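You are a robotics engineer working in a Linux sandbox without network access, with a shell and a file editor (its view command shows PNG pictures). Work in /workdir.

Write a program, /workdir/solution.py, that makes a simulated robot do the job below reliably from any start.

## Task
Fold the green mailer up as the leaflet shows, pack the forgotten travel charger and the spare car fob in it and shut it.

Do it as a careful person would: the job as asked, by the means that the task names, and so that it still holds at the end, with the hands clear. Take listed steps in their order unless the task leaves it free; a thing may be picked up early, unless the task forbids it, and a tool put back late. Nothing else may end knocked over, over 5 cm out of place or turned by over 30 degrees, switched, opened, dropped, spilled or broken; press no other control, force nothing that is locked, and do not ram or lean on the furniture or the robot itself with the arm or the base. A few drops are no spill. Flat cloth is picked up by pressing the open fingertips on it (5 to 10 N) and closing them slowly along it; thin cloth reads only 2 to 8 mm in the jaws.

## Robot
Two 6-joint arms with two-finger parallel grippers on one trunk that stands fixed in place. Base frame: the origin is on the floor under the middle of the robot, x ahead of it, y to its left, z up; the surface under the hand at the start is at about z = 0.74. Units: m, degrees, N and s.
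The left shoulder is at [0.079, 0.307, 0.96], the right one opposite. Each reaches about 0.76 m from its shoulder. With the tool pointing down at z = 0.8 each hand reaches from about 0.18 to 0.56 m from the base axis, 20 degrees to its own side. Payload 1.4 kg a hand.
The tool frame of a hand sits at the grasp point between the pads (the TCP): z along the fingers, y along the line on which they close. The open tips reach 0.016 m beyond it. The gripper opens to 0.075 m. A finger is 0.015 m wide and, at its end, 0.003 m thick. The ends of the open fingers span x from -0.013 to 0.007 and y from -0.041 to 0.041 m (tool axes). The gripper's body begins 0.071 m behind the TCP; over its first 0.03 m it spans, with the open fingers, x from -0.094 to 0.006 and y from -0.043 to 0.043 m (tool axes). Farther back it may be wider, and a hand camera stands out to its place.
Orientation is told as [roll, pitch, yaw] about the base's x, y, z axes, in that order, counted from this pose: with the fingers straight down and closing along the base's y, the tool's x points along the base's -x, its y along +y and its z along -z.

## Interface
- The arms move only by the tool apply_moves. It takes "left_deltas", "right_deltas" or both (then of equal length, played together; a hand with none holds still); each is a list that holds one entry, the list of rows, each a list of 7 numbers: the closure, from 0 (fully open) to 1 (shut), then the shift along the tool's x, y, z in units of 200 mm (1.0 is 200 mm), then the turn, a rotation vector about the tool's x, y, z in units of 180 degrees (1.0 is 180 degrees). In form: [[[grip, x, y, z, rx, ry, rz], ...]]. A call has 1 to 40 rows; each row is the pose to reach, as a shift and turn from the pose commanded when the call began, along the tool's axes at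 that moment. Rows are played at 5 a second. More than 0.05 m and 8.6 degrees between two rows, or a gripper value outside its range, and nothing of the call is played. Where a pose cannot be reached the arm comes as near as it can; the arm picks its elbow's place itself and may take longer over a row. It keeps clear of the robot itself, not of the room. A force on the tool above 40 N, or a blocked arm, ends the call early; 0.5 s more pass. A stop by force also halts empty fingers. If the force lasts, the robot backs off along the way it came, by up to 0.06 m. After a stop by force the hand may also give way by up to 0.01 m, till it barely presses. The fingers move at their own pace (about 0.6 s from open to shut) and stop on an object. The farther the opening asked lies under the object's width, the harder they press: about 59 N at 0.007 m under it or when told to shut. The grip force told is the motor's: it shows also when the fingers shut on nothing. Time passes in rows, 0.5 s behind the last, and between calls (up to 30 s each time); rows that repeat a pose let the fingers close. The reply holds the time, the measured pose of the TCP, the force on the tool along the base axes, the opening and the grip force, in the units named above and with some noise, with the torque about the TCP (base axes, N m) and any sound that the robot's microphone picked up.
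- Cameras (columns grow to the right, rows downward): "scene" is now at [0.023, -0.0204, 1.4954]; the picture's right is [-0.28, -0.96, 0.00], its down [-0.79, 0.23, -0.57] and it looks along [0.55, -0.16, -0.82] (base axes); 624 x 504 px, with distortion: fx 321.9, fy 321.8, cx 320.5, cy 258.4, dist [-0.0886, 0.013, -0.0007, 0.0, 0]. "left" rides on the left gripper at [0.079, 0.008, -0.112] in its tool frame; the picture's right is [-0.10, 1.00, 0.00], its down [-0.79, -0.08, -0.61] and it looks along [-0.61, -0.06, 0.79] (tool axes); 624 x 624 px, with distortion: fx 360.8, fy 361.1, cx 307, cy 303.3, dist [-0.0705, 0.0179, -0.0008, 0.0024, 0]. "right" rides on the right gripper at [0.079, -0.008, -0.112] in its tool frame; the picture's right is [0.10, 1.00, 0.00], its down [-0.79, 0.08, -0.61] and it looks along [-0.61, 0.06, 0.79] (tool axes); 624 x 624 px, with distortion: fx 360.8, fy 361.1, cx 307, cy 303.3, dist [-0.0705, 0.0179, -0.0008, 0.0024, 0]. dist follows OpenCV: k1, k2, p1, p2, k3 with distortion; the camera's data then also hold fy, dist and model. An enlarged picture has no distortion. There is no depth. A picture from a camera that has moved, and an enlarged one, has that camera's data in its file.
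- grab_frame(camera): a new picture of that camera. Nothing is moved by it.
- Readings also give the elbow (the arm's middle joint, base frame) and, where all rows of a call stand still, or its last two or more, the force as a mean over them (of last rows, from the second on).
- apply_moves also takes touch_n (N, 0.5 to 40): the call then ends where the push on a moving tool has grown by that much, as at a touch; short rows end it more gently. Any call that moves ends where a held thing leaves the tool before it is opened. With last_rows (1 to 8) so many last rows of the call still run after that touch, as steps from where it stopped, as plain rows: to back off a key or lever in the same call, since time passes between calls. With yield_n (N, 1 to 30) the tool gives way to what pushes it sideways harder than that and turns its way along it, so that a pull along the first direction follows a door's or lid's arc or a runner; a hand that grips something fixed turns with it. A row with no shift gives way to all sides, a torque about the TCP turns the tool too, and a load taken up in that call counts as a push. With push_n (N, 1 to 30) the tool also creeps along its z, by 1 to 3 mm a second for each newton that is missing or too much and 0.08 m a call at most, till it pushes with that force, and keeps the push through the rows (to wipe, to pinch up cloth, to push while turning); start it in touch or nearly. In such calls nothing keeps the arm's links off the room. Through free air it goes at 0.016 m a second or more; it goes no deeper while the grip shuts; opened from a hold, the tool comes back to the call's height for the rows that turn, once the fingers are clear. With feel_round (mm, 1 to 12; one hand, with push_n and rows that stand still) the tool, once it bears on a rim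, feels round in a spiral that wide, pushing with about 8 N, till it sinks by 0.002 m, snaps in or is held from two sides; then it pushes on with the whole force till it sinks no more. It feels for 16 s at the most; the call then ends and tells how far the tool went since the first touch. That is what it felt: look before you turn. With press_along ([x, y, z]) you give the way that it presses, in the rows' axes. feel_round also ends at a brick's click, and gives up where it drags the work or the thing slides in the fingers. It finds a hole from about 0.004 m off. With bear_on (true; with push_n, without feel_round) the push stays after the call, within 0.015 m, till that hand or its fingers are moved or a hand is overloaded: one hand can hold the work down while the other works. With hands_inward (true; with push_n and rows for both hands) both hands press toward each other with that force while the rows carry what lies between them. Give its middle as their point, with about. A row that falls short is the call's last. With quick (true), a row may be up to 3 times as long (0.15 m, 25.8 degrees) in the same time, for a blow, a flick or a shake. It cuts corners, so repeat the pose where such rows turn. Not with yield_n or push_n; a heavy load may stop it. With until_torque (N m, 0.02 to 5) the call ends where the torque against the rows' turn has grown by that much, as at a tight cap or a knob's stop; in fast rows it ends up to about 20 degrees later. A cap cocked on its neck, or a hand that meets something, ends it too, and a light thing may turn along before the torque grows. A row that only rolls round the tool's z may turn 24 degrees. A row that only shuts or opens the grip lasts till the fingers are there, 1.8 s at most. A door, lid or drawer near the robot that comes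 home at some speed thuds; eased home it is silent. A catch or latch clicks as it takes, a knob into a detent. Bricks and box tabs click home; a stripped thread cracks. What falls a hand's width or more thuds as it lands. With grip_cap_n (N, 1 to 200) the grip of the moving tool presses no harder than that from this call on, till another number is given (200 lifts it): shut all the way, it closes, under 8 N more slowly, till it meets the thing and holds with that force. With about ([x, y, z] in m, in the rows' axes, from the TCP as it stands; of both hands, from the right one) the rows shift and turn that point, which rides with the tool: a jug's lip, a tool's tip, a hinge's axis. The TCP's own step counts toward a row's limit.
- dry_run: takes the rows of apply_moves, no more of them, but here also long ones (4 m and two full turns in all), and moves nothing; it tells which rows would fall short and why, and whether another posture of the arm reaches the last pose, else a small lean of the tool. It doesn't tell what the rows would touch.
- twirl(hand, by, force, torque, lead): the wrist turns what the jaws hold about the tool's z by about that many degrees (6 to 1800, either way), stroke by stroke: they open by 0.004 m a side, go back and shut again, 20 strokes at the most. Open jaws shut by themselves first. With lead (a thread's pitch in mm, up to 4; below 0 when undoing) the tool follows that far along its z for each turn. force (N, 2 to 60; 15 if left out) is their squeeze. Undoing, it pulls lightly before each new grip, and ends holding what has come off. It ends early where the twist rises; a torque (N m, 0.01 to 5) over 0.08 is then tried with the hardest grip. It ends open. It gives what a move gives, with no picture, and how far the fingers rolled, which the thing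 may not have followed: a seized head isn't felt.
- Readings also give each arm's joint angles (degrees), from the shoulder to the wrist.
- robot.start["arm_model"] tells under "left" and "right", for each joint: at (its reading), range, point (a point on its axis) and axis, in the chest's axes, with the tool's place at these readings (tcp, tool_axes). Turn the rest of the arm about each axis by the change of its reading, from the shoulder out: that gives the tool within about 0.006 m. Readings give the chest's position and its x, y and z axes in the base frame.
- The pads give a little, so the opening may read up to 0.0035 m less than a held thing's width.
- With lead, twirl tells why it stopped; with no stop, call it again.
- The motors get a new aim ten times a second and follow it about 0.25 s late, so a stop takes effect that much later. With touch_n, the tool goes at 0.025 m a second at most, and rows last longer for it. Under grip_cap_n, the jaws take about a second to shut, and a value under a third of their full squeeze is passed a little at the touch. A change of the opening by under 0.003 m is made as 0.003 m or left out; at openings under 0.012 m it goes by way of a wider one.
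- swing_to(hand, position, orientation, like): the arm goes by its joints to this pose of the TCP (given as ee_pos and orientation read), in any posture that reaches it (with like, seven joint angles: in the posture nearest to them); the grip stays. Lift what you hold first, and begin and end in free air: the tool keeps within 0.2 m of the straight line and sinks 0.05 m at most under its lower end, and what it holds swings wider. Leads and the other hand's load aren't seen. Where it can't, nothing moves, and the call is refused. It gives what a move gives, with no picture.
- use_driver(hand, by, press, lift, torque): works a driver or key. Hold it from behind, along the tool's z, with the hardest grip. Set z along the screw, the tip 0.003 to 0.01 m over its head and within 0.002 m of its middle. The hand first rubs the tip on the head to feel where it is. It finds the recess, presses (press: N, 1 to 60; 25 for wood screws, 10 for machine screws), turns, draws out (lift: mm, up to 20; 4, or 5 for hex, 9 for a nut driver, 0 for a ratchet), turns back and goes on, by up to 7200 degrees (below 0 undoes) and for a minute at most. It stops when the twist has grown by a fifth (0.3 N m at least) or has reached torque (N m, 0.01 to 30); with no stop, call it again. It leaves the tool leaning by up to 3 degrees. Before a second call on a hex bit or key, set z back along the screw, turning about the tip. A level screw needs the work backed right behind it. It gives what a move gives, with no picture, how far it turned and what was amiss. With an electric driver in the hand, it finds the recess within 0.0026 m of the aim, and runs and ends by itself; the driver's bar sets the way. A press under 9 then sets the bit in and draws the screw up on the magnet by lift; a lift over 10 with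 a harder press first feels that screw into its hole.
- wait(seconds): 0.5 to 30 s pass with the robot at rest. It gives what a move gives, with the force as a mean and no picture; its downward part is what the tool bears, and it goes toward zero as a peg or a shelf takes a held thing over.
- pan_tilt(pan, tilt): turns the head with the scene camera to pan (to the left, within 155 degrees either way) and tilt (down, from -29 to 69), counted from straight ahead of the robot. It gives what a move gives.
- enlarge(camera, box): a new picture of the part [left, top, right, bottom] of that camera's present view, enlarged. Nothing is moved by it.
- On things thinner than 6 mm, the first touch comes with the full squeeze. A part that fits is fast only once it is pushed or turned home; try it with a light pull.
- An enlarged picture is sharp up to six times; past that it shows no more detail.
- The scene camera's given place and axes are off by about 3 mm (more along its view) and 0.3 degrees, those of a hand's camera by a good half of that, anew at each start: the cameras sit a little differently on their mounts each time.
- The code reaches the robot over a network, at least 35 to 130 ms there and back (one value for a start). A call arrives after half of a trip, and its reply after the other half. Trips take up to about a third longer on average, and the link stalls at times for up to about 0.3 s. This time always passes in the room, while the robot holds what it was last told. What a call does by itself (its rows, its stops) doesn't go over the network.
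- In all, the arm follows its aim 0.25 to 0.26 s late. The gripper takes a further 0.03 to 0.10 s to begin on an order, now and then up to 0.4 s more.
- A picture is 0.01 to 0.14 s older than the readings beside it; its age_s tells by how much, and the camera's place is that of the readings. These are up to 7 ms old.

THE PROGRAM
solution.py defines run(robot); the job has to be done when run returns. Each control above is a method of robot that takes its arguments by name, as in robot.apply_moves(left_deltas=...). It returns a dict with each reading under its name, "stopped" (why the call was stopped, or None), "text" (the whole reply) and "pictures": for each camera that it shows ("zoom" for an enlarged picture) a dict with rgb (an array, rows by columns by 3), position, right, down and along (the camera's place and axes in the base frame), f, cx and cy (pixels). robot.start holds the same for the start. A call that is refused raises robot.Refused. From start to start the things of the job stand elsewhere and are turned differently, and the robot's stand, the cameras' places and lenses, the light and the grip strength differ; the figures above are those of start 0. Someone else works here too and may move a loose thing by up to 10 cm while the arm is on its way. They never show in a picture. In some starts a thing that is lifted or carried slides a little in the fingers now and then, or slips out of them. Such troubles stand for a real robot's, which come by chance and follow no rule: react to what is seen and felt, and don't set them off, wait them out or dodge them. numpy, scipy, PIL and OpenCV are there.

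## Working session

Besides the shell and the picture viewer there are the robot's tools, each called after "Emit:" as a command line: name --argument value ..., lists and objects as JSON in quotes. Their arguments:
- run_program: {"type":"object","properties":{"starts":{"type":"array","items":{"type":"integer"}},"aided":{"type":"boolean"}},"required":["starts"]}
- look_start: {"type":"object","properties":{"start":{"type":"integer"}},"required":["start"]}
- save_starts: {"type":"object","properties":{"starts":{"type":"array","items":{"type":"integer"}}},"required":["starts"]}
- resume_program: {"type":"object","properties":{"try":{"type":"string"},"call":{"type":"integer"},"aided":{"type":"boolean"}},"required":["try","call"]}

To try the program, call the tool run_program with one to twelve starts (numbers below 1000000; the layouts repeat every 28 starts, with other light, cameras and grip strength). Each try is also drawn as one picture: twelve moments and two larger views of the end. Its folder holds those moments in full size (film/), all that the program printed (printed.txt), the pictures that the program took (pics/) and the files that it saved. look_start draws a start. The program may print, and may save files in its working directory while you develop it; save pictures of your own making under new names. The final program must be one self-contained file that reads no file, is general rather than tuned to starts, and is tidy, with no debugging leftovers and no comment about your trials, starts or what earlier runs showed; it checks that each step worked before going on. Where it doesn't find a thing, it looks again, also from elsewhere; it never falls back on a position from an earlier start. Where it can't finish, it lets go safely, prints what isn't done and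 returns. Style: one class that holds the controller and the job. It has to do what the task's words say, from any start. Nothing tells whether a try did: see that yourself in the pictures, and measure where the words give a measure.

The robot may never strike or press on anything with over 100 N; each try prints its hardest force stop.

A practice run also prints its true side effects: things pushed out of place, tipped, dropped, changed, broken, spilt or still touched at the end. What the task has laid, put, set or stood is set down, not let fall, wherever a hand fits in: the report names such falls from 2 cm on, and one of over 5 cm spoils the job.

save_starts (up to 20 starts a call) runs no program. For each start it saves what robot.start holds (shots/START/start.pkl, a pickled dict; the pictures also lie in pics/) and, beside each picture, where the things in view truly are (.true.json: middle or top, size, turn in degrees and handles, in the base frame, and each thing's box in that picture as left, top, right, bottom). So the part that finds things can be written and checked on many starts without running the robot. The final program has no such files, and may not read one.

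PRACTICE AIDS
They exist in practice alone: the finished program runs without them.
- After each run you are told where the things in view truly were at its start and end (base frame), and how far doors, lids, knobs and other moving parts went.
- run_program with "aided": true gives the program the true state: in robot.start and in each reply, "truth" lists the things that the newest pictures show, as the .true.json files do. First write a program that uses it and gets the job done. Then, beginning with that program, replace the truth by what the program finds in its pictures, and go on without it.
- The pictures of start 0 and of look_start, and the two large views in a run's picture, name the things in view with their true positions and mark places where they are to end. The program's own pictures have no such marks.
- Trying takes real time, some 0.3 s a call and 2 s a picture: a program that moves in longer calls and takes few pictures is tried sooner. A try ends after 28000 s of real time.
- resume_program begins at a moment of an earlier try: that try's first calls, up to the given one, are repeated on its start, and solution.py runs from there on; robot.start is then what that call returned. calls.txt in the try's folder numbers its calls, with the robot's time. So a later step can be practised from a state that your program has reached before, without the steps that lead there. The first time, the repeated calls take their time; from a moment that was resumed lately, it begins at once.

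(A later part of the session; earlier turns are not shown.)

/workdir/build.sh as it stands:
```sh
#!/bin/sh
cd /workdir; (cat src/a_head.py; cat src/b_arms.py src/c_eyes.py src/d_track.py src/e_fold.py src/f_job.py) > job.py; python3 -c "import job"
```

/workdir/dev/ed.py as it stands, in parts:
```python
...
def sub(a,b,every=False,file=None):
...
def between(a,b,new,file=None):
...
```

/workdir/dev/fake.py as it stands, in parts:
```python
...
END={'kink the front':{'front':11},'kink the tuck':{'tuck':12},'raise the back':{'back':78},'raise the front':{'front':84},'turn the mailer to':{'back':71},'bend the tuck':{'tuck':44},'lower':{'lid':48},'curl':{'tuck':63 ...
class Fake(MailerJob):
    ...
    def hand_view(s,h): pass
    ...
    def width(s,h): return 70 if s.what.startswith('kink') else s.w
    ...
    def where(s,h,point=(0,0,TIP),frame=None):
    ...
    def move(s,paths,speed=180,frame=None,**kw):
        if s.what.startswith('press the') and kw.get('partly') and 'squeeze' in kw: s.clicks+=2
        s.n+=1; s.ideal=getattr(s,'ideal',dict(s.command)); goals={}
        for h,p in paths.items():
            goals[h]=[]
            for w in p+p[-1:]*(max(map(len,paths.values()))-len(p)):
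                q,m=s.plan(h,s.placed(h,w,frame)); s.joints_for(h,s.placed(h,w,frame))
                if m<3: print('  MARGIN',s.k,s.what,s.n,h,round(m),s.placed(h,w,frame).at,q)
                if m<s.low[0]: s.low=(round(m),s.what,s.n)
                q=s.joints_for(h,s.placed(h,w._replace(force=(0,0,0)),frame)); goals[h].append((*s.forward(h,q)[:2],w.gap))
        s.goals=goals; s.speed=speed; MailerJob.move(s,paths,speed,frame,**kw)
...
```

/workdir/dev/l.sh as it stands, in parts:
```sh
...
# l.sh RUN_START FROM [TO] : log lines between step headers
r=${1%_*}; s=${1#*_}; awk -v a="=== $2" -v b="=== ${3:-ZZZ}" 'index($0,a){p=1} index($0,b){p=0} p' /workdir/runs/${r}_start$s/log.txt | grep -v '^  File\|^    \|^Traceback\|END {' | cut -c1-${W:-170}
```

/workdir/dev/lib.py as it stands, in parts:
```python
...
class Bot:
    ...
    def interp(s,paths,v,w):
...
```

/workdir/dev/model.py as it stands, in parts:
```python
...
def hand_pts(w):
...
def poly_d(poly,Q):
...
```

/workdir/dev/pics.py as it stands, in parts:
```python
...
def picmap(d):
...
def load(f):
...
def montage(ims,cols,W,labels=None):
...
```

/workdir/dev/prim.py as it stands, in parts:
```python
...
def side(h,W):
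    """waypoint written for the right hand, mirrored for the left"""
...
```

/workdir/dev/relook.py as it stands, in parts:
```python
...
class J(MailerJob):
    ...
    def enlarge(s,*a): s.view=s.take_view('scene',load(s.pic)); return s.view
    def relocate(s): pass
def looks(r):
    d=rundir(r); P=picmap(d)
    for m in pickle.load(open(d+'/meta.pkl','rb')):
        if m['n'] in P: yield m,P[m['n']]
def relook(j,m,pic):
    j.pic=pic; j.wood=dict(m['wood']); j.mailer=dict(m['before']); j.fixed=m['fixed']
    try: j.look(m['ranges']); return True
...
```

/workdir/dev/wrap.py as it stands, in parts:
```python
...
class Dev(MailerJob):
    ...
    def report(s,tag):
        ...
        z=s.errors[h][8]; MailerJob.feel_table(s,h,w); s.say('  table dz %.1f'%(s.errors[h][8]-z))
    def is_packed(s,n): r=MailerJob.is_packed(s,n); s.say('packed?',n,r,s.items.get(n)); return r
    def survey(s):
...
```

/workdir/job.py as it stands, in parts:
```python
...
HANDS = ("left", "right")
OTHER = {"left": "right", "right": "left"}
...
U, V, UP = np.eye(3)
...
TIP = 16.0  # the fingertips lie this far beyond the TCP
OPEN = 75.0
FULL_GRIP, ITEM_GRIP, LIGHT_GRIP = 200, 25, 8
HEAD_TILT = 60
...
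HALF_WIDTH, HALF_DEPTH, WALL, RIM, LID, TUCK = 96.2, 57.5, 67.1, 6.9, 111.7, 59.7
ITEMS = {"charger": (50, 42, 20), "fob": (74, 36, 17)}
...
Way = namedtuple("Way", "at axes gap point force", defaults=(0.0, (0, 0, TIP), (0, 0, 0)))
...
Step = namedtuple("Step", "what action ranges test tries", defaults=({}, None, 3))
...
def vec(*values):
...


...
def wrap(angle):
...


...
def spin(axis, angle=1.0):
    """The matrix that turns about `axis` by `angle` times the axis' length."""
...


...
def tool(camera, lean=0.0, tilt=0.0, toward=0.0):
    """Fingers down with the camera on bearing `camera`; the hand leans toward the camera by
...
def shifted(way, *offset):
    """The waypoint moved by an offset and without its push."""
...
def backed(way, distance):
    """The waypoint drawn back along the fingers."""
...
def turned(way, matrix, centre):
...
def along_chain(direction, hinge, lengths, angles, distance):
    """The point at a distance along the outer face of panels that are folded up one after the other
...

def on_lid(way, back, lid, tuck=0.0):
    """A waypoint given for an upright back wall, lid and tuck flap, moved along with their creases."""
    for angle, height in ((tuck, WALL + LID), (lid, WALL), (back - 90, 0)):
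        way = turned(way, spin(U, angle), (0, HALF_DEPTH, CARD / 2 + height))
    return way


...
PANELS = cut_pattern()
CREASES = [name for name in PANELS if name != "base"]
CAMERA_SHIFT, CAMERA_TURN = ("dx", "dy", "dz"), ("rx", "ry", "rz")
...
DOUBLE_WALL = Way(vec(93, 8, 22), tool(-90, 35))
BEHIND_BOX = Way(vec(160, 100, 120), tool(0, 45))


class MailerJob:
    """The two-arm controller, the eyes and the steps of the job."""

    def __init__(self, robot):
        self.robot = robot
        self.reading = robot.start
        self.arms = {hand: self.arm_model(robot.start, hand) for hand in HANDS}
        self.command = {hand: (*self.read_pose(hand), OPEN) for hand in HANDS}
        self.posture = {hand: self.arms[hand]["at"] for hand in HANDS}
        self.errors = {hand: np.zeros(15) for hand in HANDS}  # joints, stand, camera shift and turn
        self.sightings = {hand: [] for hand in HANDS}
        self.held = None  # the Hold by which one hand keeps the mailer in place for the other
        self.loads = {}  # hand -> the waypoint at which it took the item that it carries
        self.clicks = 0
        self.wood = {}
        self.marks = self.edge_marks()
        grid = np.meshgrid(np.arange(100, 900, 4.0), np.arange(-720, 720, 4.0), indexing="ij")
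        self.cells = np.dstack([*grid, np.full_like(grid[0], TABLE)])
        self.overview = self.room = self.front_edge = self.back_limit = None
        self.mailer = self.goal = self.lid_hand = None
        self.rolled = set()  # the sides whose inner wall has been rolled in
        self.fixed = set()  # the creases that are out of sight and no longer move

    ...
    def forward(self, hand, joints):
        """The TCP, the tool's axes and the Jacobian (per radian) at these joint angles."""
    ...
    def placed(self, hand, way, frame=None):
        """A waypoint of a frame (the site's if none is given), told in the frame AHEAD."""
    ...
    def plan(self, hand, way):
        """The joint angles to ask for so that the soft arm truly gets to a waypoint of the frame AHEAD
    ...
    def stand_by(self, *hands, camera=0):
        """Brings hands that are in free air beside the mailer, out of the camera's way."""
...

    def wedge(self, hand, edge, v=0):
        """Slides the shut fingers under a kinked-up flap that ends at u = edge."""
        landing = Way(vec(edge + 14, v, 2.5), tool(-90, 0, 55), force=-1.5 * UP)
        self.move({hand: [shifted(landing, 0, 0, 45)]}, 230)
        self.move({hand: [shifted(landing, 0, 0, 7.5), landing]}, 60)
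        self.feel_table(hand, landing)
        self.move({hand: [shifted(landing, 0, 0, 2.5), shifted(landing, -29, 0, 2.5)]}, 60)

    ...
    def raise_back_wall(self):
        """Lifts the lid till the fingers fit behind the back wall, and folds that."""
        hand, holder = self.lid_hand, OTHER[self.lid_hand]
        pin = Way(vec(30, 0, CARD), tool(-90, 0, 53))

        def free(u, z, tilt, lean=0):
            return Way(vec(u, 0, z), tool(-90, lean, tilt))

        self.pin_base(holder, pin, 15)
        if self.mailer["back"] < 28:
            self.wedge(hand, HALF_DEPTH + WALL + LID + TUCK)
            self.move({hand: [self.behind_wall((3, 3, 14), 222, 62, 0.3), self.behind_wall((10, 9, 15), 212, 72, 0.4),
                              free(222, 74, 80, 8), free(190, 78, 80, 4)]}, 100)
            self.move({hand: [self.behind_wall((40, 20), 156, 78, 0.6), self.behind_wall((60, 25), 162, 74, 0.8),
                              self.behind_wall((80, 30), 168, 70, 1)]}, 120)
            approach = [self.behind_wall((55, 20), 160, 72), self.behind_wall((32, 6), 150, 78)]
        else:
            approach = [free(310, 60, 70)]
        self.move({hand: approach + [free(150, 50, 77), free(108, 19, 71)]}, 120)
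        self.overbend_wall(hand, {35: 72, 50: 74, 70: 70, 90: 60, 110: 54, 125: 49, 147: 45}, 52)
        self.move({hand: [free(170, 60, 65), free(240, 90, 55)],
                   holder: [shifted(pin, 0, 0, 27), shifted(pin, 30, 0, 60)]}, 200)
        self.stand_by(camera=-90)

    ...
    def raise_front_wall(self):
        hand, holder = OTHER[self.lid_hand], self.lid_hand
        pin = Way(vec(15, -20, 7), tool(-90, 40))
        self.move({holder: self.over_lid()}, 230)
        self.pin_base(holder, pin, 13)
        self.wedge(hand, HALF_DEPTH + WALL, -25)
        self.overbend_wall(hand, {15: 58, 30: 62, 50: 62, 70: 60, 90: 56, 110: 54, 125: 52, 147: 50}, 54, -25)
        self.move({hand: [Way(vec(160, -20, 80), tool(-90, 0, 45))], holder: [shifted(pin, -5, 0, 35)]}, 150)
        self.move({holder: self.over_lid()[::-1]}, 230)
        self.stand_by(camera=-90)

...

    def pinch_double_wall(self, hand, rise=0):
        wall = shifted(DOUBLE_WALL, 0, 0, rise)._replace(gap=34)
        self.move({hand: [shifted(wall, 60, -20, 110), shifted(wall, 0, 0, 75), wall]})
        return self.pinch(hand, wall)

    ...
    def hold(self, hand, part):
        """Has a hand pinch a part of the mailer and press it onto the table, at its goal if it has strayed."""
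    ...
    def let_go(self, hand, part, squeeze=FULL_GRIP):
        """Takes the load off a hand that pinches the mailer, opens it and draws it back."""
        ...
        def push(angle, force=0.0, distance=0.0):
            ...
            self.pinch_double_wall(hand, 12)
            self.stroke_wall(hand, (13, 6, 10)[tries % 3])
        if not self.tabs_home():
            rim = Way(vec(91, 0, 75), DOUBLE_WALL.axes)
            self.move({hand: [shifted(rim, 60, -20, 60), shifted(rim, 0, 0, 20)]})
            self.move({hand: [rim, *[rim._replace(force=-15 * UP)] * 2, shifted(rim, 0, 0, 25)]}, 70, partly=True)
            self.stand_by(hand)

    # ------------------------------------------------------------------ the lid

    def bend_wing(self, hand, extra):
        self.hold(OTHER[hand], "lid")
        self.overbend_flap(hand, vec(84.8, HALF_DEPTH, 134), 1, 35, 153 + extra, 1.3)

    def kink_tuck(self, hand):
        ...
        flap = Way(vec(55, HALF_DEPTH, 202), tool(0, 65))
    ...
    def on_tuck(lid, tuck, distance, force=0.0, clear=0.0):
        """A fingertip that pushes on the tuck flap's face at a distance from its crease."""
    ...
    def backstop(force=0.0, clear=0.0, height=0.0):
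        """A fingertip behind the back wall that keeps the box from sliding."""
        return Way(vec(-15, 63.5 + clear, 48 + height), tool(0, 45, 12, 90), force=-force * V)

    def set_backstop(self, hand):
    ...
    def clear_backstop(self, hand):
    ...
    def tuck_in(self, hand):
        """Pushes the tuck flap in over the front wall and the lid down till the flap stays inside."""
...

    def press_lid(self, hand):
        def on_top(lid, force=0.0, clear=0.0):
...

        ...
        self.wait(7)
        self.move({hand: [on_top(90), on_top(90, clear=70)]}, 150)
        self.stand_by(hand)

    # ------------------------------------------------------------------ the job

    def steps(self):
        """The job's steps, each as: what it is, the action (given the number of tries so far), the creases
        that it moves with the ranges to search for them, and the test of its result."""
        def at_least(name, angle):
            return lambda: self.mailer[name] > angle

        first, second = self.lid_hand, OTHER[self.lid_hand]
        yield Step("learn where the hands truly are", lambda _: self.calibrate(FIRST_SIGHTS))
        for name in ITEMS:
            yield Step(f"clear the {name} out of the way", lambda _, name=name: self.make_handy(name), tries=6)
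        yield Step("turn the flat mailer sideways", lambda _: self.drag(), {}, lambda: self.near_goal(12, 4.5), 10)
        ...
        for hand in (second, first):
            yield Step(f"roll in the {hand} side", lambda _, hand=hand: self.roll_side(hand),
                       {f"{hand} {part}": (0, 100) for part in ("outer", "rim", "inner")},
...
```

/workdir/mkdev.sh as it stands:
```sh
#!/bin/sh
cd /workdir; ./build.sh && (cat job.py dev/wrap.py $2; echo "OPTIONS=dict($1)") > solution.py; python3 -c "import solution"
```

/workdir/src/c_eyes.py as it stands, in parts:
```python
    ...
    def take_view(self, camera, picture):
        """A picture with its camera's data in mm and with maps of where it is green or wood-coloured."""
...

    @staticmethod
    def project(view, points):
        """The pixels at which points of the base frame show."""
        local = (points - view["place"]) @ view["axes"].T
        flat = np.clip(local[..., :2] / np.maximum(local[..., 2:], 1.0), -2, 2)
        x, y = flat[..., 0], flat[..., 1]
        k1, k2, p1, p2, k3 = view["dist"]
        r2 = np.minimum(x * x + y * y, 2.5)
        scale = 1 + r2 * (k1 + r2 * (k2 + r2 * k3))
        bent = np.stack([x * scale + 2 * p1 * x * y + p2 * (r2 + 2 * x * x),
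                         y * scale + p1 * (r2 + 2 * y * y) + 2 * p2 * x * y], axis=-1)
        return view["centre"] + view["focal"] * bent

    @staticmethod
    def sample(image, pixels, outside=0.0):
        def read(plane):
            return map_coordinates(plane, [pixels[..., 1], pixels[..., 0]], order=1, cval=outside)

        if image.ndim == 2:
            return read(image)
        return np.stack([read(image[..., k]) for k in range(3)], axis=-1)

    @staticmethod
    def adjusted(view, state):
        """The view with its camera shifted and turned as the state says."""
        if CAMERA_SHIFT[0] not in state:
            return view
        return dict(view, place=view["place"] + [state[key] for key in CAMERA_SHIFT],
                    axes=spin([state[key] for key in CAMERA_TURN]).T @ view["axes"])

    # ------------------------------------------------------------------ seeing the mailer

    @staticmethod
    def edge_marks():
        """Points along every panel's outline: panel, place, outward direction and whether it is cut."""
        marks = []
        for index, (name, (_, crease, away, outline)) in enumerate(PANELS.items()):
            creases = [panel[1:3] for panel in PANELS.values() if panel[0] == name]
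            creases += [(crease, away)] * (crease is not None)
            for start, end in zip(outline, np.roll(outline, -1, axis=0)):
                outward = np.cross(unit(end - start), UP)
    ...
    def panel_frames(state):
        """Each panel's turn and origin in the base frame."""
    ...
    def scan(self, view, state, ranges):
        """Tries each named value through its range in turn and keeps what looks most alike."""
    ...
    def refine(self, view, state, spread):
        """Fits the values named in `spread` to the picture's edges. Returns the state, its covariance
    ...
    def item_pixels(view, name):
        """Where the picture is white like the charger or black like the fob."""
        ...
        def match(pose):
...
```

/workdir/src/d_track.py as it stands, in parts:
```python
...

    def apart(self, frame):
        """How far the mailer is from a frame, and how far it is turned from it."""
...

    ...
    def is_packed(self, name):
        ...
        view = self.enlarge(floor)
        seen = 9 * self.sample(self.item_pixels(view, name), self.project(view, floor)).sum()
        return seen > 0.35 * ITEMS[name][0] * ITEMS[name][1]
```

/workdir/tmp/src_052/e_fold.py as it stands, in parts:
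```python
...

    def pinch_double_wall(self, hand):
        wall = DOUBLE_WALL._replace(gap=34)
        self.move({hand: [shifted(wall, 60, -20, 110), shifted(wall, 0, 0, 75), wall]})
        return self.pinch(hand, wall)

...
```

```bash
cd /workdir
PYTHONPATH=dev python3 - <<'X'
from ed import *
between('''    @staticmethod
    def behind_side(''','''    # ------------------------------------------------------------------ the lid''','''    @staticmethod
    def behind_side(angles, tilt, lean, gap, force, clear=0.0):
        """The inner finger pushing near the end of the side's inner wall, the other one outside."""
        at, inward = along_chain(U, HALF_WIDTH, (WALL, RIM), angles, WALL + RIM + 51)
        axes = tool(-90, lean, tilt)
        thickness = 3 if inward @ axes[:, 1] > 0 else 0
        return Way(at + 0.55 * lean * V - clear * inward, axes, gap, (5 if lean else 0, gap / 2 + thickness, TIP),
                   force * inward)

    def get_under_side(self, hand):
        """Has the holding hand tip the box a little, so that the fingers can slide under a flat side."""
        holder, _, held, frame = self.held
        under = Way(vec(218, 0, 6), tool(-90, 0, 55))
        self.move({holder: [turned(shifted(held, 0, 0, 0), spin(V, 4), HALF_WIDTH * U)]}, 80, frame)
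        self.move({hand: [shifted(under, 37, 0, 34)]}, 200)
        self.move({hand: [shifted(under, 34, 0, 1), under]}, 80)
        self.move({holder: [held]}, 80, frame)

    def roll_side(self, hand):
        """Stands a side up, rolls its inner wall over the ears and presses it home."""
        holder = OTHER[hand]
        self.hold(holder, "double wall" if holder in self.rolled else "lid")
        found = vec(*(self.mailer[f"{hand} {part}"] for part in SIDE_PARTS))
        stages = [stage for stage in ROLL if sum(stage[-1][0]) > found.sum() + 10] or ROLL[-1:]
        if found[0] < 14:
            self.get_under_side(hand)
        else:
            ready = self.behind_side(found, *stages[0][0][1:-1], 0, 10)
            self.move({hand: [shifted(backed(ready, 70), 15, 0, 25), backed(ready, 70), ready]})
        for stage in stages:
            path = [self.behind_side(np.maximum(angles, found), *manner) for angles, *manner in stage]
            self.move({hand: path}, np.interp(sum(stage[0][0]), (30, 180), (100, 60)), glide=True)
            if np.linalg.norm(self.where(hand, path[-1].point).at - path[-1].at) > 18:
                raise RuntimeError("the side wall jams")
        if self.held.part == "lid":
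            stand_up = spin(U, 89.5 - self.mailer["back"])
            self.move({holder: [turned(self.held.way, stand_up, (0, HALF_DEPTH, 0))]}, 60, self.held.frame)
        self.press_rim(hand)
        self.rolled.add(hand)
        self.fixed.update(f"{hand} {part}" for part in DOUBLED)
        self.mailer.update({f"{hand} {part}": angle for part, angle in DOUBLED.items()}, front=88, back=88)
        self.let_go(hand, "double wall", LIGHT_GRIP)

    def press_rim(self, hand):
        """Squeezes the double wall shut, and leans on its rim with the palm till both tabs have clicked home."""
        squeezing = self.behind_side((90, 90, 90), 0, 47, 9, 0)._replace(gap=0)
        for force in (19, 22, 25, 25):
            self.move({hand: [squeezing] * 2})
            if self.width(hand) > 14:
                raise RuntimeError("the side wall does not close")
            palm = Way(self.where(hand, PALM).at * (1, 1, 0) + 70 * UP, tool(-90, 48), 0, PALM)
            self.move({hand: [palm._replace(force=-share * force * UP) for share in (0, 0, 0.4, 1, 1, 1)]}, 60,
                      squeeze=5, partly=True)
            if self.clicks >= 2:
                return
            self.move({hand: [palm, shifted(palm, 0, 0, 10)._replace(gap=20)]}, 80, squeeze=5)
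        raise RuntimeError("the tabs do not click home")

''')
sub('''BEHIND_BOX = Way(vec(160, 100, 120), tool(0, 45))
''','''BEHIND_BOX = Way(vec(160, 100, 120), tool(0, 45))
SIDE_VIEW = Way(vec(186, -30, 258), tool(0, 42))

# The stages in which a side is rolled in. Each entry holds the angles of its parts, then the hand's tilt
# and lean, the gap of the jaws and their push.
SIDE_PARTS = ("outer", "rim", "inner")
ROLL = ((((15, 6, 6), 60, 0, 0, 0.3), ((35, 10, 10), 60, 10, 0, 0.5), ((55, 18, 15), 50, 26, 0, 0.7)),
        (((75, 28, 24), 35, 40, 35, 0.8), ((88, 38, 34), 20, 45, 75, 1)),
        (((90, 46, 44), 12, 46, 75, 1.1), ((90, 57, 55), 8, 47, 75, 1.3)),
        (((90, 68, 66), 4, 47, 55, 1.5), ((90, 80, 78), 0, 47, 32, 1.5)))
DOUBLED = {"front ear": 90, "back ear": 90, "outer": 90, "rim": 82, "inner": 98}
''')
sub('''OPEN = 75.0
''','''PALM = (6, 0, -71)  # the edge of the gripper's body between the fingers' roots, on the camera's side
OPEN = 75.0
''')
sub('''    def pinch_double_wall(self, hand, rise=0):
        wall = shifted(DOUBLE_WALL, 0, 0, rise)._replace(gap=34)
''','''    def pinch_double_wall(self, hand):
        wall = DOUBLE_WALL._replace(gap=34)
''')
between('''            yield Step(f"roll in the {hand} side"''','''        for name in ITEMS:
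            yield Step(f"pack''','''            self.clicks = 0
            yield Step(f"roll in the {hand} side", lambda _, hand=hand: self.roll_side(hand),
                       {f"{hand} {part}": (0, 112) for part in SIDE_PARTS}, lambda hand=hand: hand in self.rolled, 4)
''')
# wedge
sub('''    def wedge(self, hand, edge, v=0):
        """Slides the shut fingers under a kinked-up flap that ends at u = edge."""
''','''    def wedge(self, hand, flap, edge, v=0):
        """Slides the shut fingers under a kinked-up flap that ends at u = edge."""
        rise = np.clip(self.mailer[flap] / 2 - 2, 2, 4.5)
''')
sub('''[shifted(landing, 0, 0, 2.5), shifted(landing, -29, 0, 2.5)]}, 60)''','''[shifted(landing, 0, 0, rise), shifted(landing, -29, 0, rise)]}, 45)''')
sub('self.wedge(hand, HALF_DEPTH + WALL + LID + TUCK)','self.wedge(hand, "tuck", HALF_DEPTH + WALL + LID + TUCK)')
sub('self.wedge(hand, HALF_DEPTH + WALL, -25)','self.wedge(hand, "front", HALF_DEPTH + WALL, -25)')
sub('''s.what.startswith('press the') and kw.get('partly')''','''s.what.startswith('roll') and kw.get('partly')''',file='dev/fake.py')
X
./build.sh; python3 dev/fake.py 13 audit 2>&1 | grep -A14 -E "fold in the right back ear$|fold in the left back ear$" | tail -32 | cut -c1-260
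```

```text
226 fold in the left back ear
  13 fold in the right back ear [1/16] r:tuck/fin 8@4
  13 fold in the right back ear [3/40] l:lid/fin -1@38, l:lid/tip -1@38, l:tuck/fin -1@38, l:tuck/tip -1@38
  13 fold in the right back ear [8/18] r:right back ear/fin -1@1, r:right back ear/tip -1@5
253 fold in the right back ear
  13 roll in the right side [10/4] r:right front ear/fin -0@1, r:right back ear/fin -0@1, r:right back ear/tip -1@0
  13 roll in the right side [12/16] r:right front ear/body 4@0, r:right front ear/fin -1@0, r:right back ear/fin -1@0, r:right back ear/tip -1@0, r:right outer/body 0@0, r:right outer/fin -1@0, r:right outer/tip -1@0, r:right rim/body 0@0, r:right rim/fin -1@0
275 roll in the right side
  13 roll in the left side [4/8] r:right front ear/fin -1@0, r:right front ear/tip 2@0, r:right back ear/fin -1@0, r:right back ear/tip -1@0, r:right outer/fin -0@0, r:right outer/tip -1@0, r:right rim/fin -1@0, r:right inner/fin -1@0, r:right inner/tip -1@0
  13 roll in the left side [15/4] l:left front ear/fin -0@1, l:left back ear/fin -1@1, l:left back ear/tip -1@0
  13 roll in the left side [17/16] l:left front ear/body 4@0, l:left front ear/fin -1@0, l:left back ear/fin -1@0, l:left back ear/tip -1@0, l:left outer/body 0@0, l:left outer/fin -1@0, l:left outer/tip -1@0, l:left rim/body 0@0, l:left rim/fin -1@0, l:left i
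309 roll in the left side
  13 pack the charger [1/16] r:right front ear/fin -1@0, r:right front ear/tip 2@0, r:right back ear/fin -1@0, r:right back ear/tip -1@0, r:right outer/fin -0@0, r:right outer/tip -1@0, r:right rim/fin -1@0, r:right inner/fin -1@0, r:right inner/tip -1@0
  13 pack the charger [10/16] l:base/tip 4@0, l:left rim/fin 5@0, l:left inner/fin 5@0
334 pack the charger
  13 pack the fob [8/16] r:base/tip 4@0
355 pack the fob
  13 bend the left wing [2/8] r:lid/fin -1@0, r:lid/tip -1@0, r:tuck/fin -1@0, r:tuck/tip 0@0, r:right wing/fin 6@0
  13 bend the left wing [6/18] l:left wing/fin -1@2, l:left wing/tip -1@5
```

```bash
cd /workdir; grep -n "def roll_side\|def press_rim\|def seat_tabs\|def stroke_wall\|def tabs_home\|def wedge\|def is_packed\|def tuck_in\|SIDE_VIEW" src/*; sed -n '/self.goal = dict(AHEAD, x=388)/,/def attempt/p' src/f_job.py
```

```text
src/a_head.py:164:SIDE_VIEW = Way(vec(186, -30, 258), tool(0, 42))
src/d_track.py:193:    def is_packed(self, name):
src/e_fold.py:60:    def wedge(self, hand, flap, edge, v=0):
src/e_fold.py:247:    def roll_side(self, hand):
src/e_fold.py:272:    def press_rim(self, hand):
src/e_fold.py:364:    def tuck_in(self, hand):
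        self.goal = dict(AHEAD, x=388)
        for hand in (second, first):
            self.clicks = 0
            yield Step(f"roll in the {hand} side", lambda _, hand=hand: self.roll_side(hand),
                       {f"{hand} {part}": (0, 112) for part in SIDE_PARTS}, lambda hand=hand: hand in self.rolled, 4)
        for name in ITEMS:
            yield Step(f"pack the {name}", lambda _, name=name: self.pack(name), tries=5)
        for hand in HANDS:
            yield Step(f"bend the {hand} wing", lambda tries, hand=hand: self.bend_wing(hand, 5 * tries),
                       {f"{hand} wing": (0, 130)}, at_least(f"{hand} wing", 87))
        yield Step("bend the tuck flap", lambda _: self.kink_tuck("left"), {"tuck": (0, 70)}, at_least("tuck", 34))
        self.fixed.update(f"{hand} wing" for hand in HANDS)
        lid = {"lid": (0, 94), "tuck": (30, 110)}
        yield Step("lower the lid", lambda _: self.train_lid("left"), lid, at_least("lid", 38))
        yield Step("curl the tuck flap", lambda _: self.curl_tuck("left"), lid, at_least("tuck", 56))
        yield Step("tuck the flap in", lambda _: self.tuck_in("left"), lid, at_least("lid", 61), 5)
        yield Step("press the lid shut", lambda _: self.press_lid("left"), lid, at_least("lid", 86))

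    def attempt(self, step):
```

```bash
cd /workdir; cat > tmp/chk.py <<'X'
import sys; sys.path[:0]=['/workdir','/workdir/dev']
from fake import *
j=Fake(13); j.mailer=dict(dict.fromkeys(CREASES,0.),x=388,y=0,yaw=-90,front=82,back=84,lid=2,tuck=4,**{f'{h} {w} ear':90 for h in HANDS for w in('front','back')})
def chk(way,ang,tag):
    st=dict(j.mailer,**{f'right {p}':a for p,a in zip(SIDE_PARTS,ang)})
    w=j.placed('right',way); q,m=j.plan('right',w); tv,av,_=j.forward('right',q)
    q0,_=j.plan('right',w._replace(force=(0,0,0))); t,a,_=j.forward('right',q0)
    X,L=hand_pts(way.gap or 9); Y=t+X@a.T; o=[]
    for nm,(R,p) in j.panel_frames(st).items():
        Z=(Y-p)@R; d=np.hypot(poly_d(PANELS[nm][3][:,:2],Z[:,:2]),Z[:,2])-1.5
        for part in set(L[d<14]):
            if not(part in('tip','fin') and nm in('right inner','right outer','right rim')): o.append(f'{nm}/{part}:{d[L==part].min():.0f}')
    print(tag,'margin %.0f'%m,'virt cam',tv+av@(79,0,-112),'body',tv+av@(-44,0,-100),'camz %.0f'%(Y[L=='cam',2].min()-740),' '.join(o))
for st in ROLL:
    for e in st: chk(j.behind_side(*e),e[0],e[0])
chk(j.behind_side((90,90,90),0,47,9,0),(90,70,110),'sq')
for f in(0,19,25): chk(Way(vec(92.7,-35,70),tool(-90,48),0,PALM,-f*UP),(90,85,95),f'palm{f}')
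print(j.behind_side((90,90,90),0,47,9,0).at, (lambda w:w.at+w.axes@(np.array(PALM)-w.point))(j.behind_side((90,90,90),0,47,9,0)))
X
python3 tmp/chk.py
```

```text
(15, 6, 6) margin 30 virt cam [ 309. -325.  845.] body [ 432. -315.  839.] camz 81 
(35, 10, 10) margin 27 virt cam [ 298. -285.  881.] body [ 422. -293.  885.] camz 115 
(55, 18, 15) margin 32 virt cam [ 279. -204.  906.] body [ 395. -237.  933.] camz 138 
(75, 28, 24) margin 25 virt cam [ 269. -128.  884.] body [ 372. -167.  940.] camz 117 
(88, 38, 34) margin 29 virt cam [ 266. -100.  853.] body [ 363. -126.  925.] camz 90 
(90, 46, 44) margin 33 virt cam [265. -88. 839.] body [ 361. -103.  915.] camz 79 
(90, 57, 55) margin 33 virt cam [264. -91. 818.] body [ 359. -100.  897.] camz 61 
(90, 68, 66) margin 35 virt cam [264. -91. 804.] body [359. -94. 883.] camz 48 right back ear/tip:12 right back ear/fin:13
(90, 80, 78) margin 36 virt cam [266. -94. 793.] body [360. -91. 873.] camz 37 right front ear/fin:6 right front ear/body:12 right back ear/tip:6 right back ear/fin:6 right outer/body:12 right rim/body:10 right inner/body:10
sq margin 35 virt cam [270. -92. 791.] body [362. -92. 873.] camz 32 base/tip:14 right front ear/fin:2 right front ear/body:7 right back ear/tip:2 right back ear/fin:2 right outer/body:6 right rim/body:4 right inner/body:4
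palm0 margin 35 virt cam [274. -93. 783.] body [365. -93. 867.] camz 24 base/tip:9 front/stick:11 right front ear/fin:3 right front ear/body:4 right front ear/stick:12 right back ear/tip:3 right back ear/fin:3 right outer/body:0 right rim/body:0 right inner/body:0
palm19 margin 32 virt cam [ 222. -132.  759.] body [ 330. -119.  818.] camz 24 base/tip:9 front/stick:11 right front ear/fin:3 right front ear/body:4 right front ear/stick:12 right back ear/tip:3 right back ear/fin:3 right outer/body:0 right rim/body:0 right inner/body:0
palm25 margin 31 virt cam [ 205. -144.  755.] body [ 317. -128.  805.] camz 24 base/tip:9 front/stick:11 right front ear/fin:3 right front ear/body:4 right front ear/stick:12 right back ear/tip:3 right back ear/fin:3 right outer/body:0 right rim/body:0 right inner/body:0
[88. 26. 18.] [ 92. -38.  76.]
```

```bash
cd /workdir; cat > tmp/sprung.py <<'X'
import sys; sys.path[:0]=['/workdir','/workdir/dev']
from relook import *
j=J()
for r,ns in(('054_9',(297,304,331,338)),('054_17',(337,344,371,378)),('054_4',(349,356)),('054_1',(320,)),('054_2',(329,))):
    for m,pic in looks(r):
        if m['n'] not in ns: continue
        h='right' if r=='054_2' else 'left'
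        names=[f'{h} {p}' for p in SIDE_PARTS]
        for init in((0,0,0),(60,40,65)):
            mm=dict(m,before=dict(m['before'],**dict(zip(names,map(float,init)))),fixed=set(),ranges={n:(0,112) for n in names})
            ok=relook(j,mm,pic); print(r,m['n'],init,ok,[round(j.mailer[n]) for n in names],'true',[round(m['truth'][n]) for n in names],end=' | ')
        print()
X
python3 tmp/sprung.py
```

```text
054_9 297 (0, 0, 0) True [74, 3, 6] true [63, 38, 63] | 054_9 297 (60, 40, 65) True [50, 52, 52] true [63, 38, 63] | 
054_9 304 (0, 0, 0) True [77, 0, 0] true [46, 38, 63] | 054_9 304 (60, 40, 65) True [45, 57, 46] true [46, 38, 63] | 
054_9 331 (0, 0, 0) True [74, 0, 3] true [40, 38, 62] | 054_9 331 (60, 40, 65) True [46, 0, 94] true [40, 38, 62] | 
054_9 338 (0, 0, 0) True [77, 0, -3] true [40, 38, 62] | 054_9 338 (60, 40, 65) True [38, 56, 46] true [40, 38, 62] | 
054_17 337 (0, 0, 0) True [54, 23, 21] true [58, 38, 64] | 054_17 337 (60, 40, 65) True [50, 52, 51] true [58, 38, 64] | 
054_17 344 (0, 0, 0) True [78, -1, -1] true [46, 38, 64] | 054_17 344 (60, 40, 65) True [45, 57, 46] true [46, 38, 64] | 
054_17 371 (0, 0, 0) True [77, -3, 0] true [38, 37, 63] | 054_17 371 (60, 40, 65) True [35, 69, 34] true [38, 37, 63] | 
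054_17 378 (0, 0, 0) True [77, 0, -2] true [38, 37, 63] | 054_17 378 (60, 40, 65) True [38, 47, 54] true [38, 37, 63] | 
054_4 349 (0, 0, 0) True [90, 112, 82] true [90, 70, 108] | 054_4 349 (60, 40, 65) True [90, 67, 64] true [90, 70, 108] | 
054_4 356 (0, 0, 0) True [90, 113, 82] true [90, 72, 107] | 054_4 356 (60, 40, 65) True [90, 67, 64] true [90, 72, 107] | 
054_1 320 (0, 0, 0) True [90, 106, 81] true [90, 72, 107] | 054_1 320 (60, 40, 65) True [90, 112, 64] true [90, 72, 107] | 
054_2 329 (0, 0, 0) True [91, 112, 81] true [90, 78, 101] | 054_2 329 (60, 40, 65) True [91, 112, 64] true [90, 78, 101] | 
```

```bash
cd /workdir; PYTHONPATH=dev python3 - <<'X'
from ed import *
sub('''        found = vec(*(self.mailer[f"{hand} {part}"] for part in SIDE_PARTS))
        stages =''','''        names = [f"{hand} {part}" for part in SIDE_PARTS]
        found = vec(*map(self.mailer.get, names)) if self.mailer[names[0]] < 80 else vec(90, 80, 95)
        stages =''')
sub('''            path = [self.behind_side(np.maximum(angles, found), *manner) for angles, *manner in stage]
''','''            path = [self.behind_side(np.maximum(angles, found), *manner) for angles, *manner in stage]
            self.mailer.update(zip(names, np.maximum(found, sprung_back(stage[-1][0]))))
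''')
sub('''        self.press_rim(hand)
''','''        self.mailer.update(zip(names, sprung_back((90, 80, 112))))
        self.press_rim(hand)
''')
sub('''def on_lid(way''','''def sprung_back(bends):
    """The angles at which creases come to rest after they have been bent this far."""
    return 0.6 * (vec(*bends) - 11)


def on_lid(way''')
sub('''{f"{hand} {part}": (0, 112) for part in SIDE_PARTS}''','''{f"{hand} outer": (0, 92)}''')
between('''    def tuck_in(self, hand):''','''    def press_lid(self, hand):''','''    def tuck_in(self, hand):
        """Pushes the tuck flap in over the front wall, and the lid down till the flap stays inside. Both arms
        give way, so after each stage the fingertip's place is set right against that of the backstop."""
        stop, lid, tuck = OTHER[hand], self.mailer["lid"], self.mailer["tuck"]
        ready = self.on_tuck(lid, tuck, 40, clear=35)
        self.move({hand: [shifted(ready, 150, 0, 20), ready, self.on_tuck(lid, tuck, 40, clear=8)]}, 200)
        self.set_backstop(stop)
        high, lag = np.clip(lid + 5, 50, 54), np.zeros(3)
        for pushes in ([(lid, tuck, 0), (high - 2, 80, 1.4), (high - 1, 92, 2.4), (high, 108, 3.2)],
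                       [(high, 114, 3.5)], [(55, 114, 3.5)], [(61, 114, 3.5), (68, 112, 3.4)]):
            path = [self.on_tuck(lid, tuck, 40, force) for lid, tuck, force in pushes]
            self.move({hand: [way._replace(at=way.at + lag) for way in path],
                       stop: [self.backstop(0.9 * push[2]) for push in pushes]}, 55)
            slid = (self.where(stop).at - self.backstop().at) * V
            lag = np.clip(lag + (path[-1].at + slid - self.where(hand).at) * (V + UP), -12, 12)
        eased = shifted(self.on_tuck(68, 104, 40), *slid)
        clear = shifted(eased, 0, -18, 4)
        self.move({hand: [eased._replace(force=V), clear, shifted(clear, 0, 0, 65), shifted(clear, 150, 0, 80)],
                   stop: [self.backstop(1), self.backstop(0, slid[1])]}, 100)
        self.clear_backstop(stop)

''')
sub('''        return Way(vec(-15, 63.5 + clear''','''        return Way(vec(0, 63.5 + clear''')
sub('''        self.move({hand: [on_top(90), on_top(90, clear=70)]}, 150)
        self.stand_by(hand)
''','''        self.move({hand: [on_top(90), on_top(90, clear=70)]}, 150)
        self.stand_by(hand)

    def work_on_lid(self, hand):
        """Does the next thing that the lid needs on its way down."""
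        if self.mailer["lid"] < 36:
            return self.train_lid(hand)
        if self.mailer["lid"] < 76:
            self.look_from_side(OTHER[hand])
        lid, tuck = self.mailer["lid"], self.mailer["tuck"]
        if lid > 73 or (lid > 57 and tuck > 96):
            return self.press_lid(hand)
        return self.curl_tuck(hand) if tuck < 59 else self.tuck_in(hand)
''')
sub('''    def apart(self, frame):''','''    def look_from_side(self, hand):
        """Reads the angles of the lid and the tuck flap with a hand's camera, as the head sees the flap badly."""
        self.move({hand: [SIDE_VIEW] * 2})
        view = self.hand_view(hand)
        self.stand_by(hand)
        state = self.scan(view, {**self.mailer, **dict.fromkeys(CAMERA_SHIFT + CAMERA_TURN, 0.0)}, {"tuck": (20, 120)})
        state = self.refine(view, state, {**dict.fromkeys(CAMERA_SHIFT, 4), **dict.fromkeys(CAMERA_TURN, 1),
                                          "lid": 5, "tuck": 10})[0]
        self.mailer.update(lid=state["lid"] + 1, tuck=state["tuck"])

    def apart(self, frame):''')
between('''        lid = {"lid": (0, 94)''','''
    def attempt(''','''        yield Step("shut the lid", lambda _: self.work_on_lid("left"), {"lid": (0, 94), "tuck": (30, 110)},
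                   at_least("lid", 86), 12)
''')
sub("""    def is_packed(s,n): r=""","""    def look_from_side(s,h): MailerJob.look_from_side(s,h); s.report('SIDE')
    def is_packed(s,n): r=""",file='dev/wrap.py')
sub("""    def relocate(s): pass
""","""    def relocate(s): pass
    def look_from_side(s,h): s.move({h:[SIDE_VIEW]}); s.stand_by(h)
    def train_lid(s,h): s.end=END['lower']; MailerJob.train_lid(s,h)
    def curl_tuck(s,h): s.end=END['curl']; MailerJob.curl_tuck(s,h)
    def tuck_in(s,h): s.end=END['tuck the']; MailerJob.tuck_in(s,h)
    def press_lid(s,h): s.end=END['press the lid']; MailerJob.press_lid(s,h)
""",file='dev/fake.py')
X
./build.sh; python3 dev/fake.py 13 audit 2>&1 | grep -E "shut the lid|MARGIN|FAILED|^13" | cut -c1-200
cat > tmp/packed.py <<'X'
import sys; sys.path[:0]=['/workdir','/workdir/dev']
from relook import *
import re
j=J(); ims=[];lab=[]
for d in sorted(glob.glob('/workdir/runs/05[234]_*')):
    r=d.split('/')[-1].replace('start',''); P=picmap(d); M=pickle.load(open(d+'/meta.pkl','rb'))
    for l in open(d+'/log.txt'):
        m=re.match(r'\[(\d+) .*packed\? (\w+) (\w+) \[(.*)\]',l)
        if not m: continue
        n=int(m[1]); name=m[2]; it=np.array(m[4].split(),float)
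        if n not in P: continue
        meta=[x for x in M if x['n']<=n]
        if not meta: continue
        meta=meta[-1]; j.mailer=meta['after']; j.wood=dict(meta['wood']); v=j.take_view('scene',load(P[n]))
        inside=np.hypot(it[0]-j.mailer['x'],it[1]-j.mailer['y'])<70
        axes,o=j.panel_frames(j.mailer)['base']
        fl=np.array([(u,w,15) for u in range(-78,79,3) for w in range(-22,50,3)])@axes.T+o
        px=j.project(v,fl); c=j.sample(v['rgb'],px)/v['wood']; g=j.sample(v['green'],px)
        ng=g<.5; b=c.max(1)
        print(r,n,name,'IN ' if inside else 'out',m[3],'| not green by brightness',[int(9*np.sum(ng&(b>=a)&(b<z))) for a,z in zip((0,.1,.2,.3,.4,.5,.7,.9),(.1,.2,.3,.4,.5,.7,.9,9))])
        if inside and name=='fob' or inside and m[3]=='False' and len(ims)<2: ims.append(cv2.imread(P[n])); lab.append(f'{r}:{n}')
montage(ims[:8],4,400,lab)
X
python3 tmp/packed.py
```

```text
  13 shut the lid [3/22] l:tuck/body -1@0, l:tuck/fin -1@4, l:tuck/tip -1@5
  13 shut the lid [8/24] r:back/fin -1@23, r:back/tip -1@23, r:lid/fin -1@23, r:lid/tip 4@23
  13 shut the lid [11/16] r:back/fin 8@0, r:lid/fin 8@0
  13 shut the lid [16/24] r:back/fin -1@23, r:back/tip -1@23, r:lid/fin -1@23, r:lid/tip 4@23
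  13 shut the lid [22/16] r:back/fin 8@0, r:lid/fin 8@0
  13 shut the lid [28/8] l:lid/fin 5@0, l:lid/tip -1@0
503 shut the lid
13 t506 edge 196.0 666.0 (8, 'raise the back wall', 6) ['take cl cam30 lean10 at(268,414,-12)', 'parked [556. 372.]', 'take fr cam180 lean30 at(528,-344,-66)', 'parked [ 556. -336.]', 'take cl cam180 
053_26 241 charger out False | not green by brightness [0, 0, 0, 0, 0, 0, 0, 0]
053_26 270 charger out False | not green by brightness [0, 0, 0, 0, 0, 0, 0, 0]
053_26 294 charger IN  True | not green by brightness [0, 0, 9, 9, 0, 81, 207, 1701]
053_26 296 fob out False | not green by brightness [0, 0, 9, 9, 0, 81, 207, 1701]
053_26 320 fob IN  True | not green by brightness [981, 180, 522, 252, 9, 63, 234, 1809]
054_1 371 charger out False | not green by brightness [0, 0, 0, 0, 0, 0, 0, 0]
054_1 395 charger IN  False | not green by brightness [0, 0, 18, 18, 144, 108, 225, 1575]
054_1 407 charger IN  False | not green by brightness [0, 0, 18, 18, 171, 81, 324, 1476]
054_1 437 charger IN  False | not green by brightness [0, 0, 9, 36, 162, 72, 315, 1503]
054_1 467 charger IN  False | not green by brightness [0, 0, 18, 117, 72, 90, 234, 1566]
054_1 498 charger IN  False | not green by brightness [0, 0, 9, 27, 144, 99, 225, 1602]
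054_13 357 charger out False | not green by brightness [0, 0, 0, 0, 0, 0, 0, 0]
054_13 381 charger IN  True | not green by brightness [0, 0, 0, 45, 99, 45, 27, 1791]
054_13 383 fob out False | not green by brightness [0, 0, 0, 63, 99, 36, 36, 1791]
054_13 407 fob IN  True | not green by brightness [720, 126, 162, 621, 180, 81, 63, 1827]
054_2 380 charger out False | not green by brightness [0, 0, 0, 0, 0, 0, 0, 0]
054_2 404 charger IN  True | not green by brightness [0, 0, 0, 0, 9, 0, 72, 2043]
054_2 406 fob out False | not green by brightness [0, 0, 0, 0, 9, 0, 81, 2034]
054_2 430 fob IN  True | not green by brightness [477, 378, 72, 189, 468, 126, 180, 1998]
054_20 354 charger out False | not green by brightness [0, 0, 0, 0, 0, 0, 0, 0]
054_20 378 charger IN  True | not green by brightness [0, 0, 18, 171, 207, 90, 63, 1791]
054_20 380 fob out False | not green by brightness [0, 0, 18, 171, 252, 72, 27, 1800]
054_20 409 fob out False | not green by brightness [0, 0, 81, 117, 117, 171, 72, 1755]
054_20 450 fob IN  True | not green by brightness [504, 432, 153, 468, 180, 189, 270, 1755]
054_24 356 charger out False | not green by brightness [0, 0, 0, 0, 0, 0, 0, 0]
054_24 380 charger IN  True | not green by brightness [0, 0, 0, 9, 9, 54, 162, 1908]
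054_24 382 fob out False | not green by brightness [0, 0, 0, 9, 9, 45, 153, 1926]
054_24 406 fob IN  True | not green by brightness [414, 477, 27, 207, 603, 63, 189, 1998]
054_4 434 charger out False | not green by brightness [0, 0, 0, 0, 0, 0, 0, 0]
054_4 458 charger IN  False | not green by brightness [0, 0, 18, 36, 108, 117, 117, 1692]
054_4 470 charger IN  False | not green by brightness [0, 0, 18, 27, 198, 36, 153, 1656]
054_4 502 charger IN  False | not green by brightness [0, 0, 18, 63, 153, 45, 189, 1620]
054_4 534 charger IN  False | not green by brightness [0, 0, 18, 27, 198, 36, 180, 1629]
054_4 566 charger IN  False | not green by brightness [0, 0, 18, 81, 144, 45, 171, 1638]
```

View /workdir/tmp/a.png

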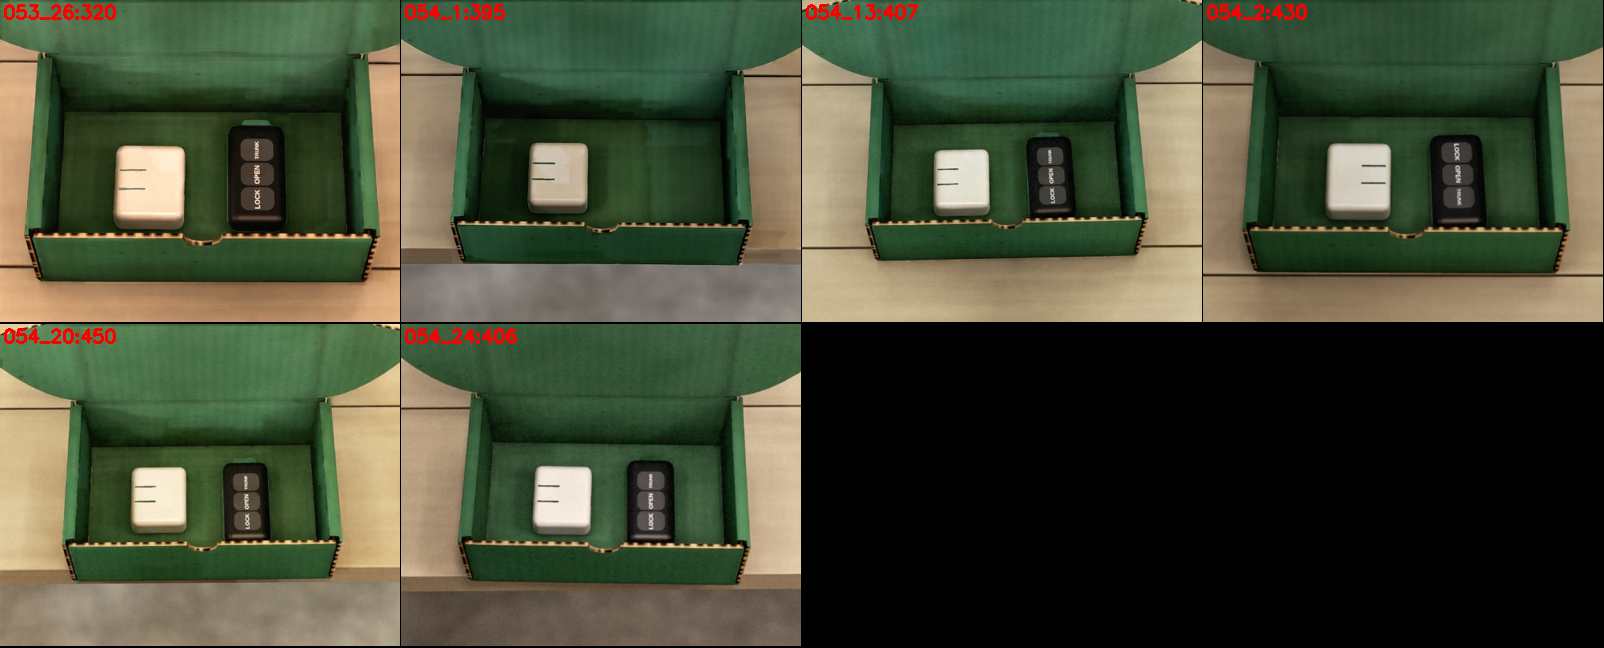

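```bash
cd /workdir; PYTHONPATH=dev python3 - <<'X'
from ed import *
sub('''        seen = 9 * self.sample(self.item_pixels(view, name), self.project(view, floor)).sum()
        return seen > 0.35 * ITEMS[name][0] * ITEMS[name][1]
''','''        pixels = self.project(view, floor)
        brightness = (self.sample(view["rgb"], pixels) / view["wood"]).max(axis=1)
        alike = (brightness > 0.6 if name == "charger" else brightness < 0.45) & (self.sample(view["green"], pixels) < 0.5)
        return 9 * alike.sum() > 0.36 * ITEMS[name][0] * ITEMS[name][1]
''')
X
./mkdev.sh ""; python3 dev/fake.py 0,3,5 | cut -c1-200
```

```text
  0 raise the front wall [7/13] arms tip/fin 19@12
  0 raise the front wall [8/7] arms tip/fin 24@0
The mailer is folded, packed and shut.
0 t509 edge 288.0 758.0 (8, 'raise the back wall', 6) ['take cl cam180 lean30 at(556,120,128)', 'parked [556. 276.]', 'take cl cam180 lean30 at(556,276,-184)', 'take fr cam180 lean30 at(500,-550,30)']
  3 raise the front wall [7/13] arms tip/fin 19@12
  3 raise the front wall [8/7] arms tip/fin 24@0
The mailer is folded, packed and shut.
3 t513 edge 236.0 706.0 (8, 'raise the back wall', 6) ['take cl cam0 lean30 at(351,211,-21)', 'parked [556. 276.]', 'take fr cam0 lean30 at(343,-315,-114)', 'parked [ 364. -480.]', 'take cl cam180 lea
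  5 raise the front wall [7/13] arms tip/fin 19@12
  5 raise the front wall [8/7] arms tip/fin 24@0
The mailer is folded, packed and shut.
5 t512 edge 196.0 666.0 (8, 'raise the back wall', 6) ['take cl cam180 lean30 at(490,214,-128)', 'parked [556. 276.]', 'take fr cam0 lean30 at(420,-434,-151)', 'parked [ 424. -480.]', 'take cl cam180 
```

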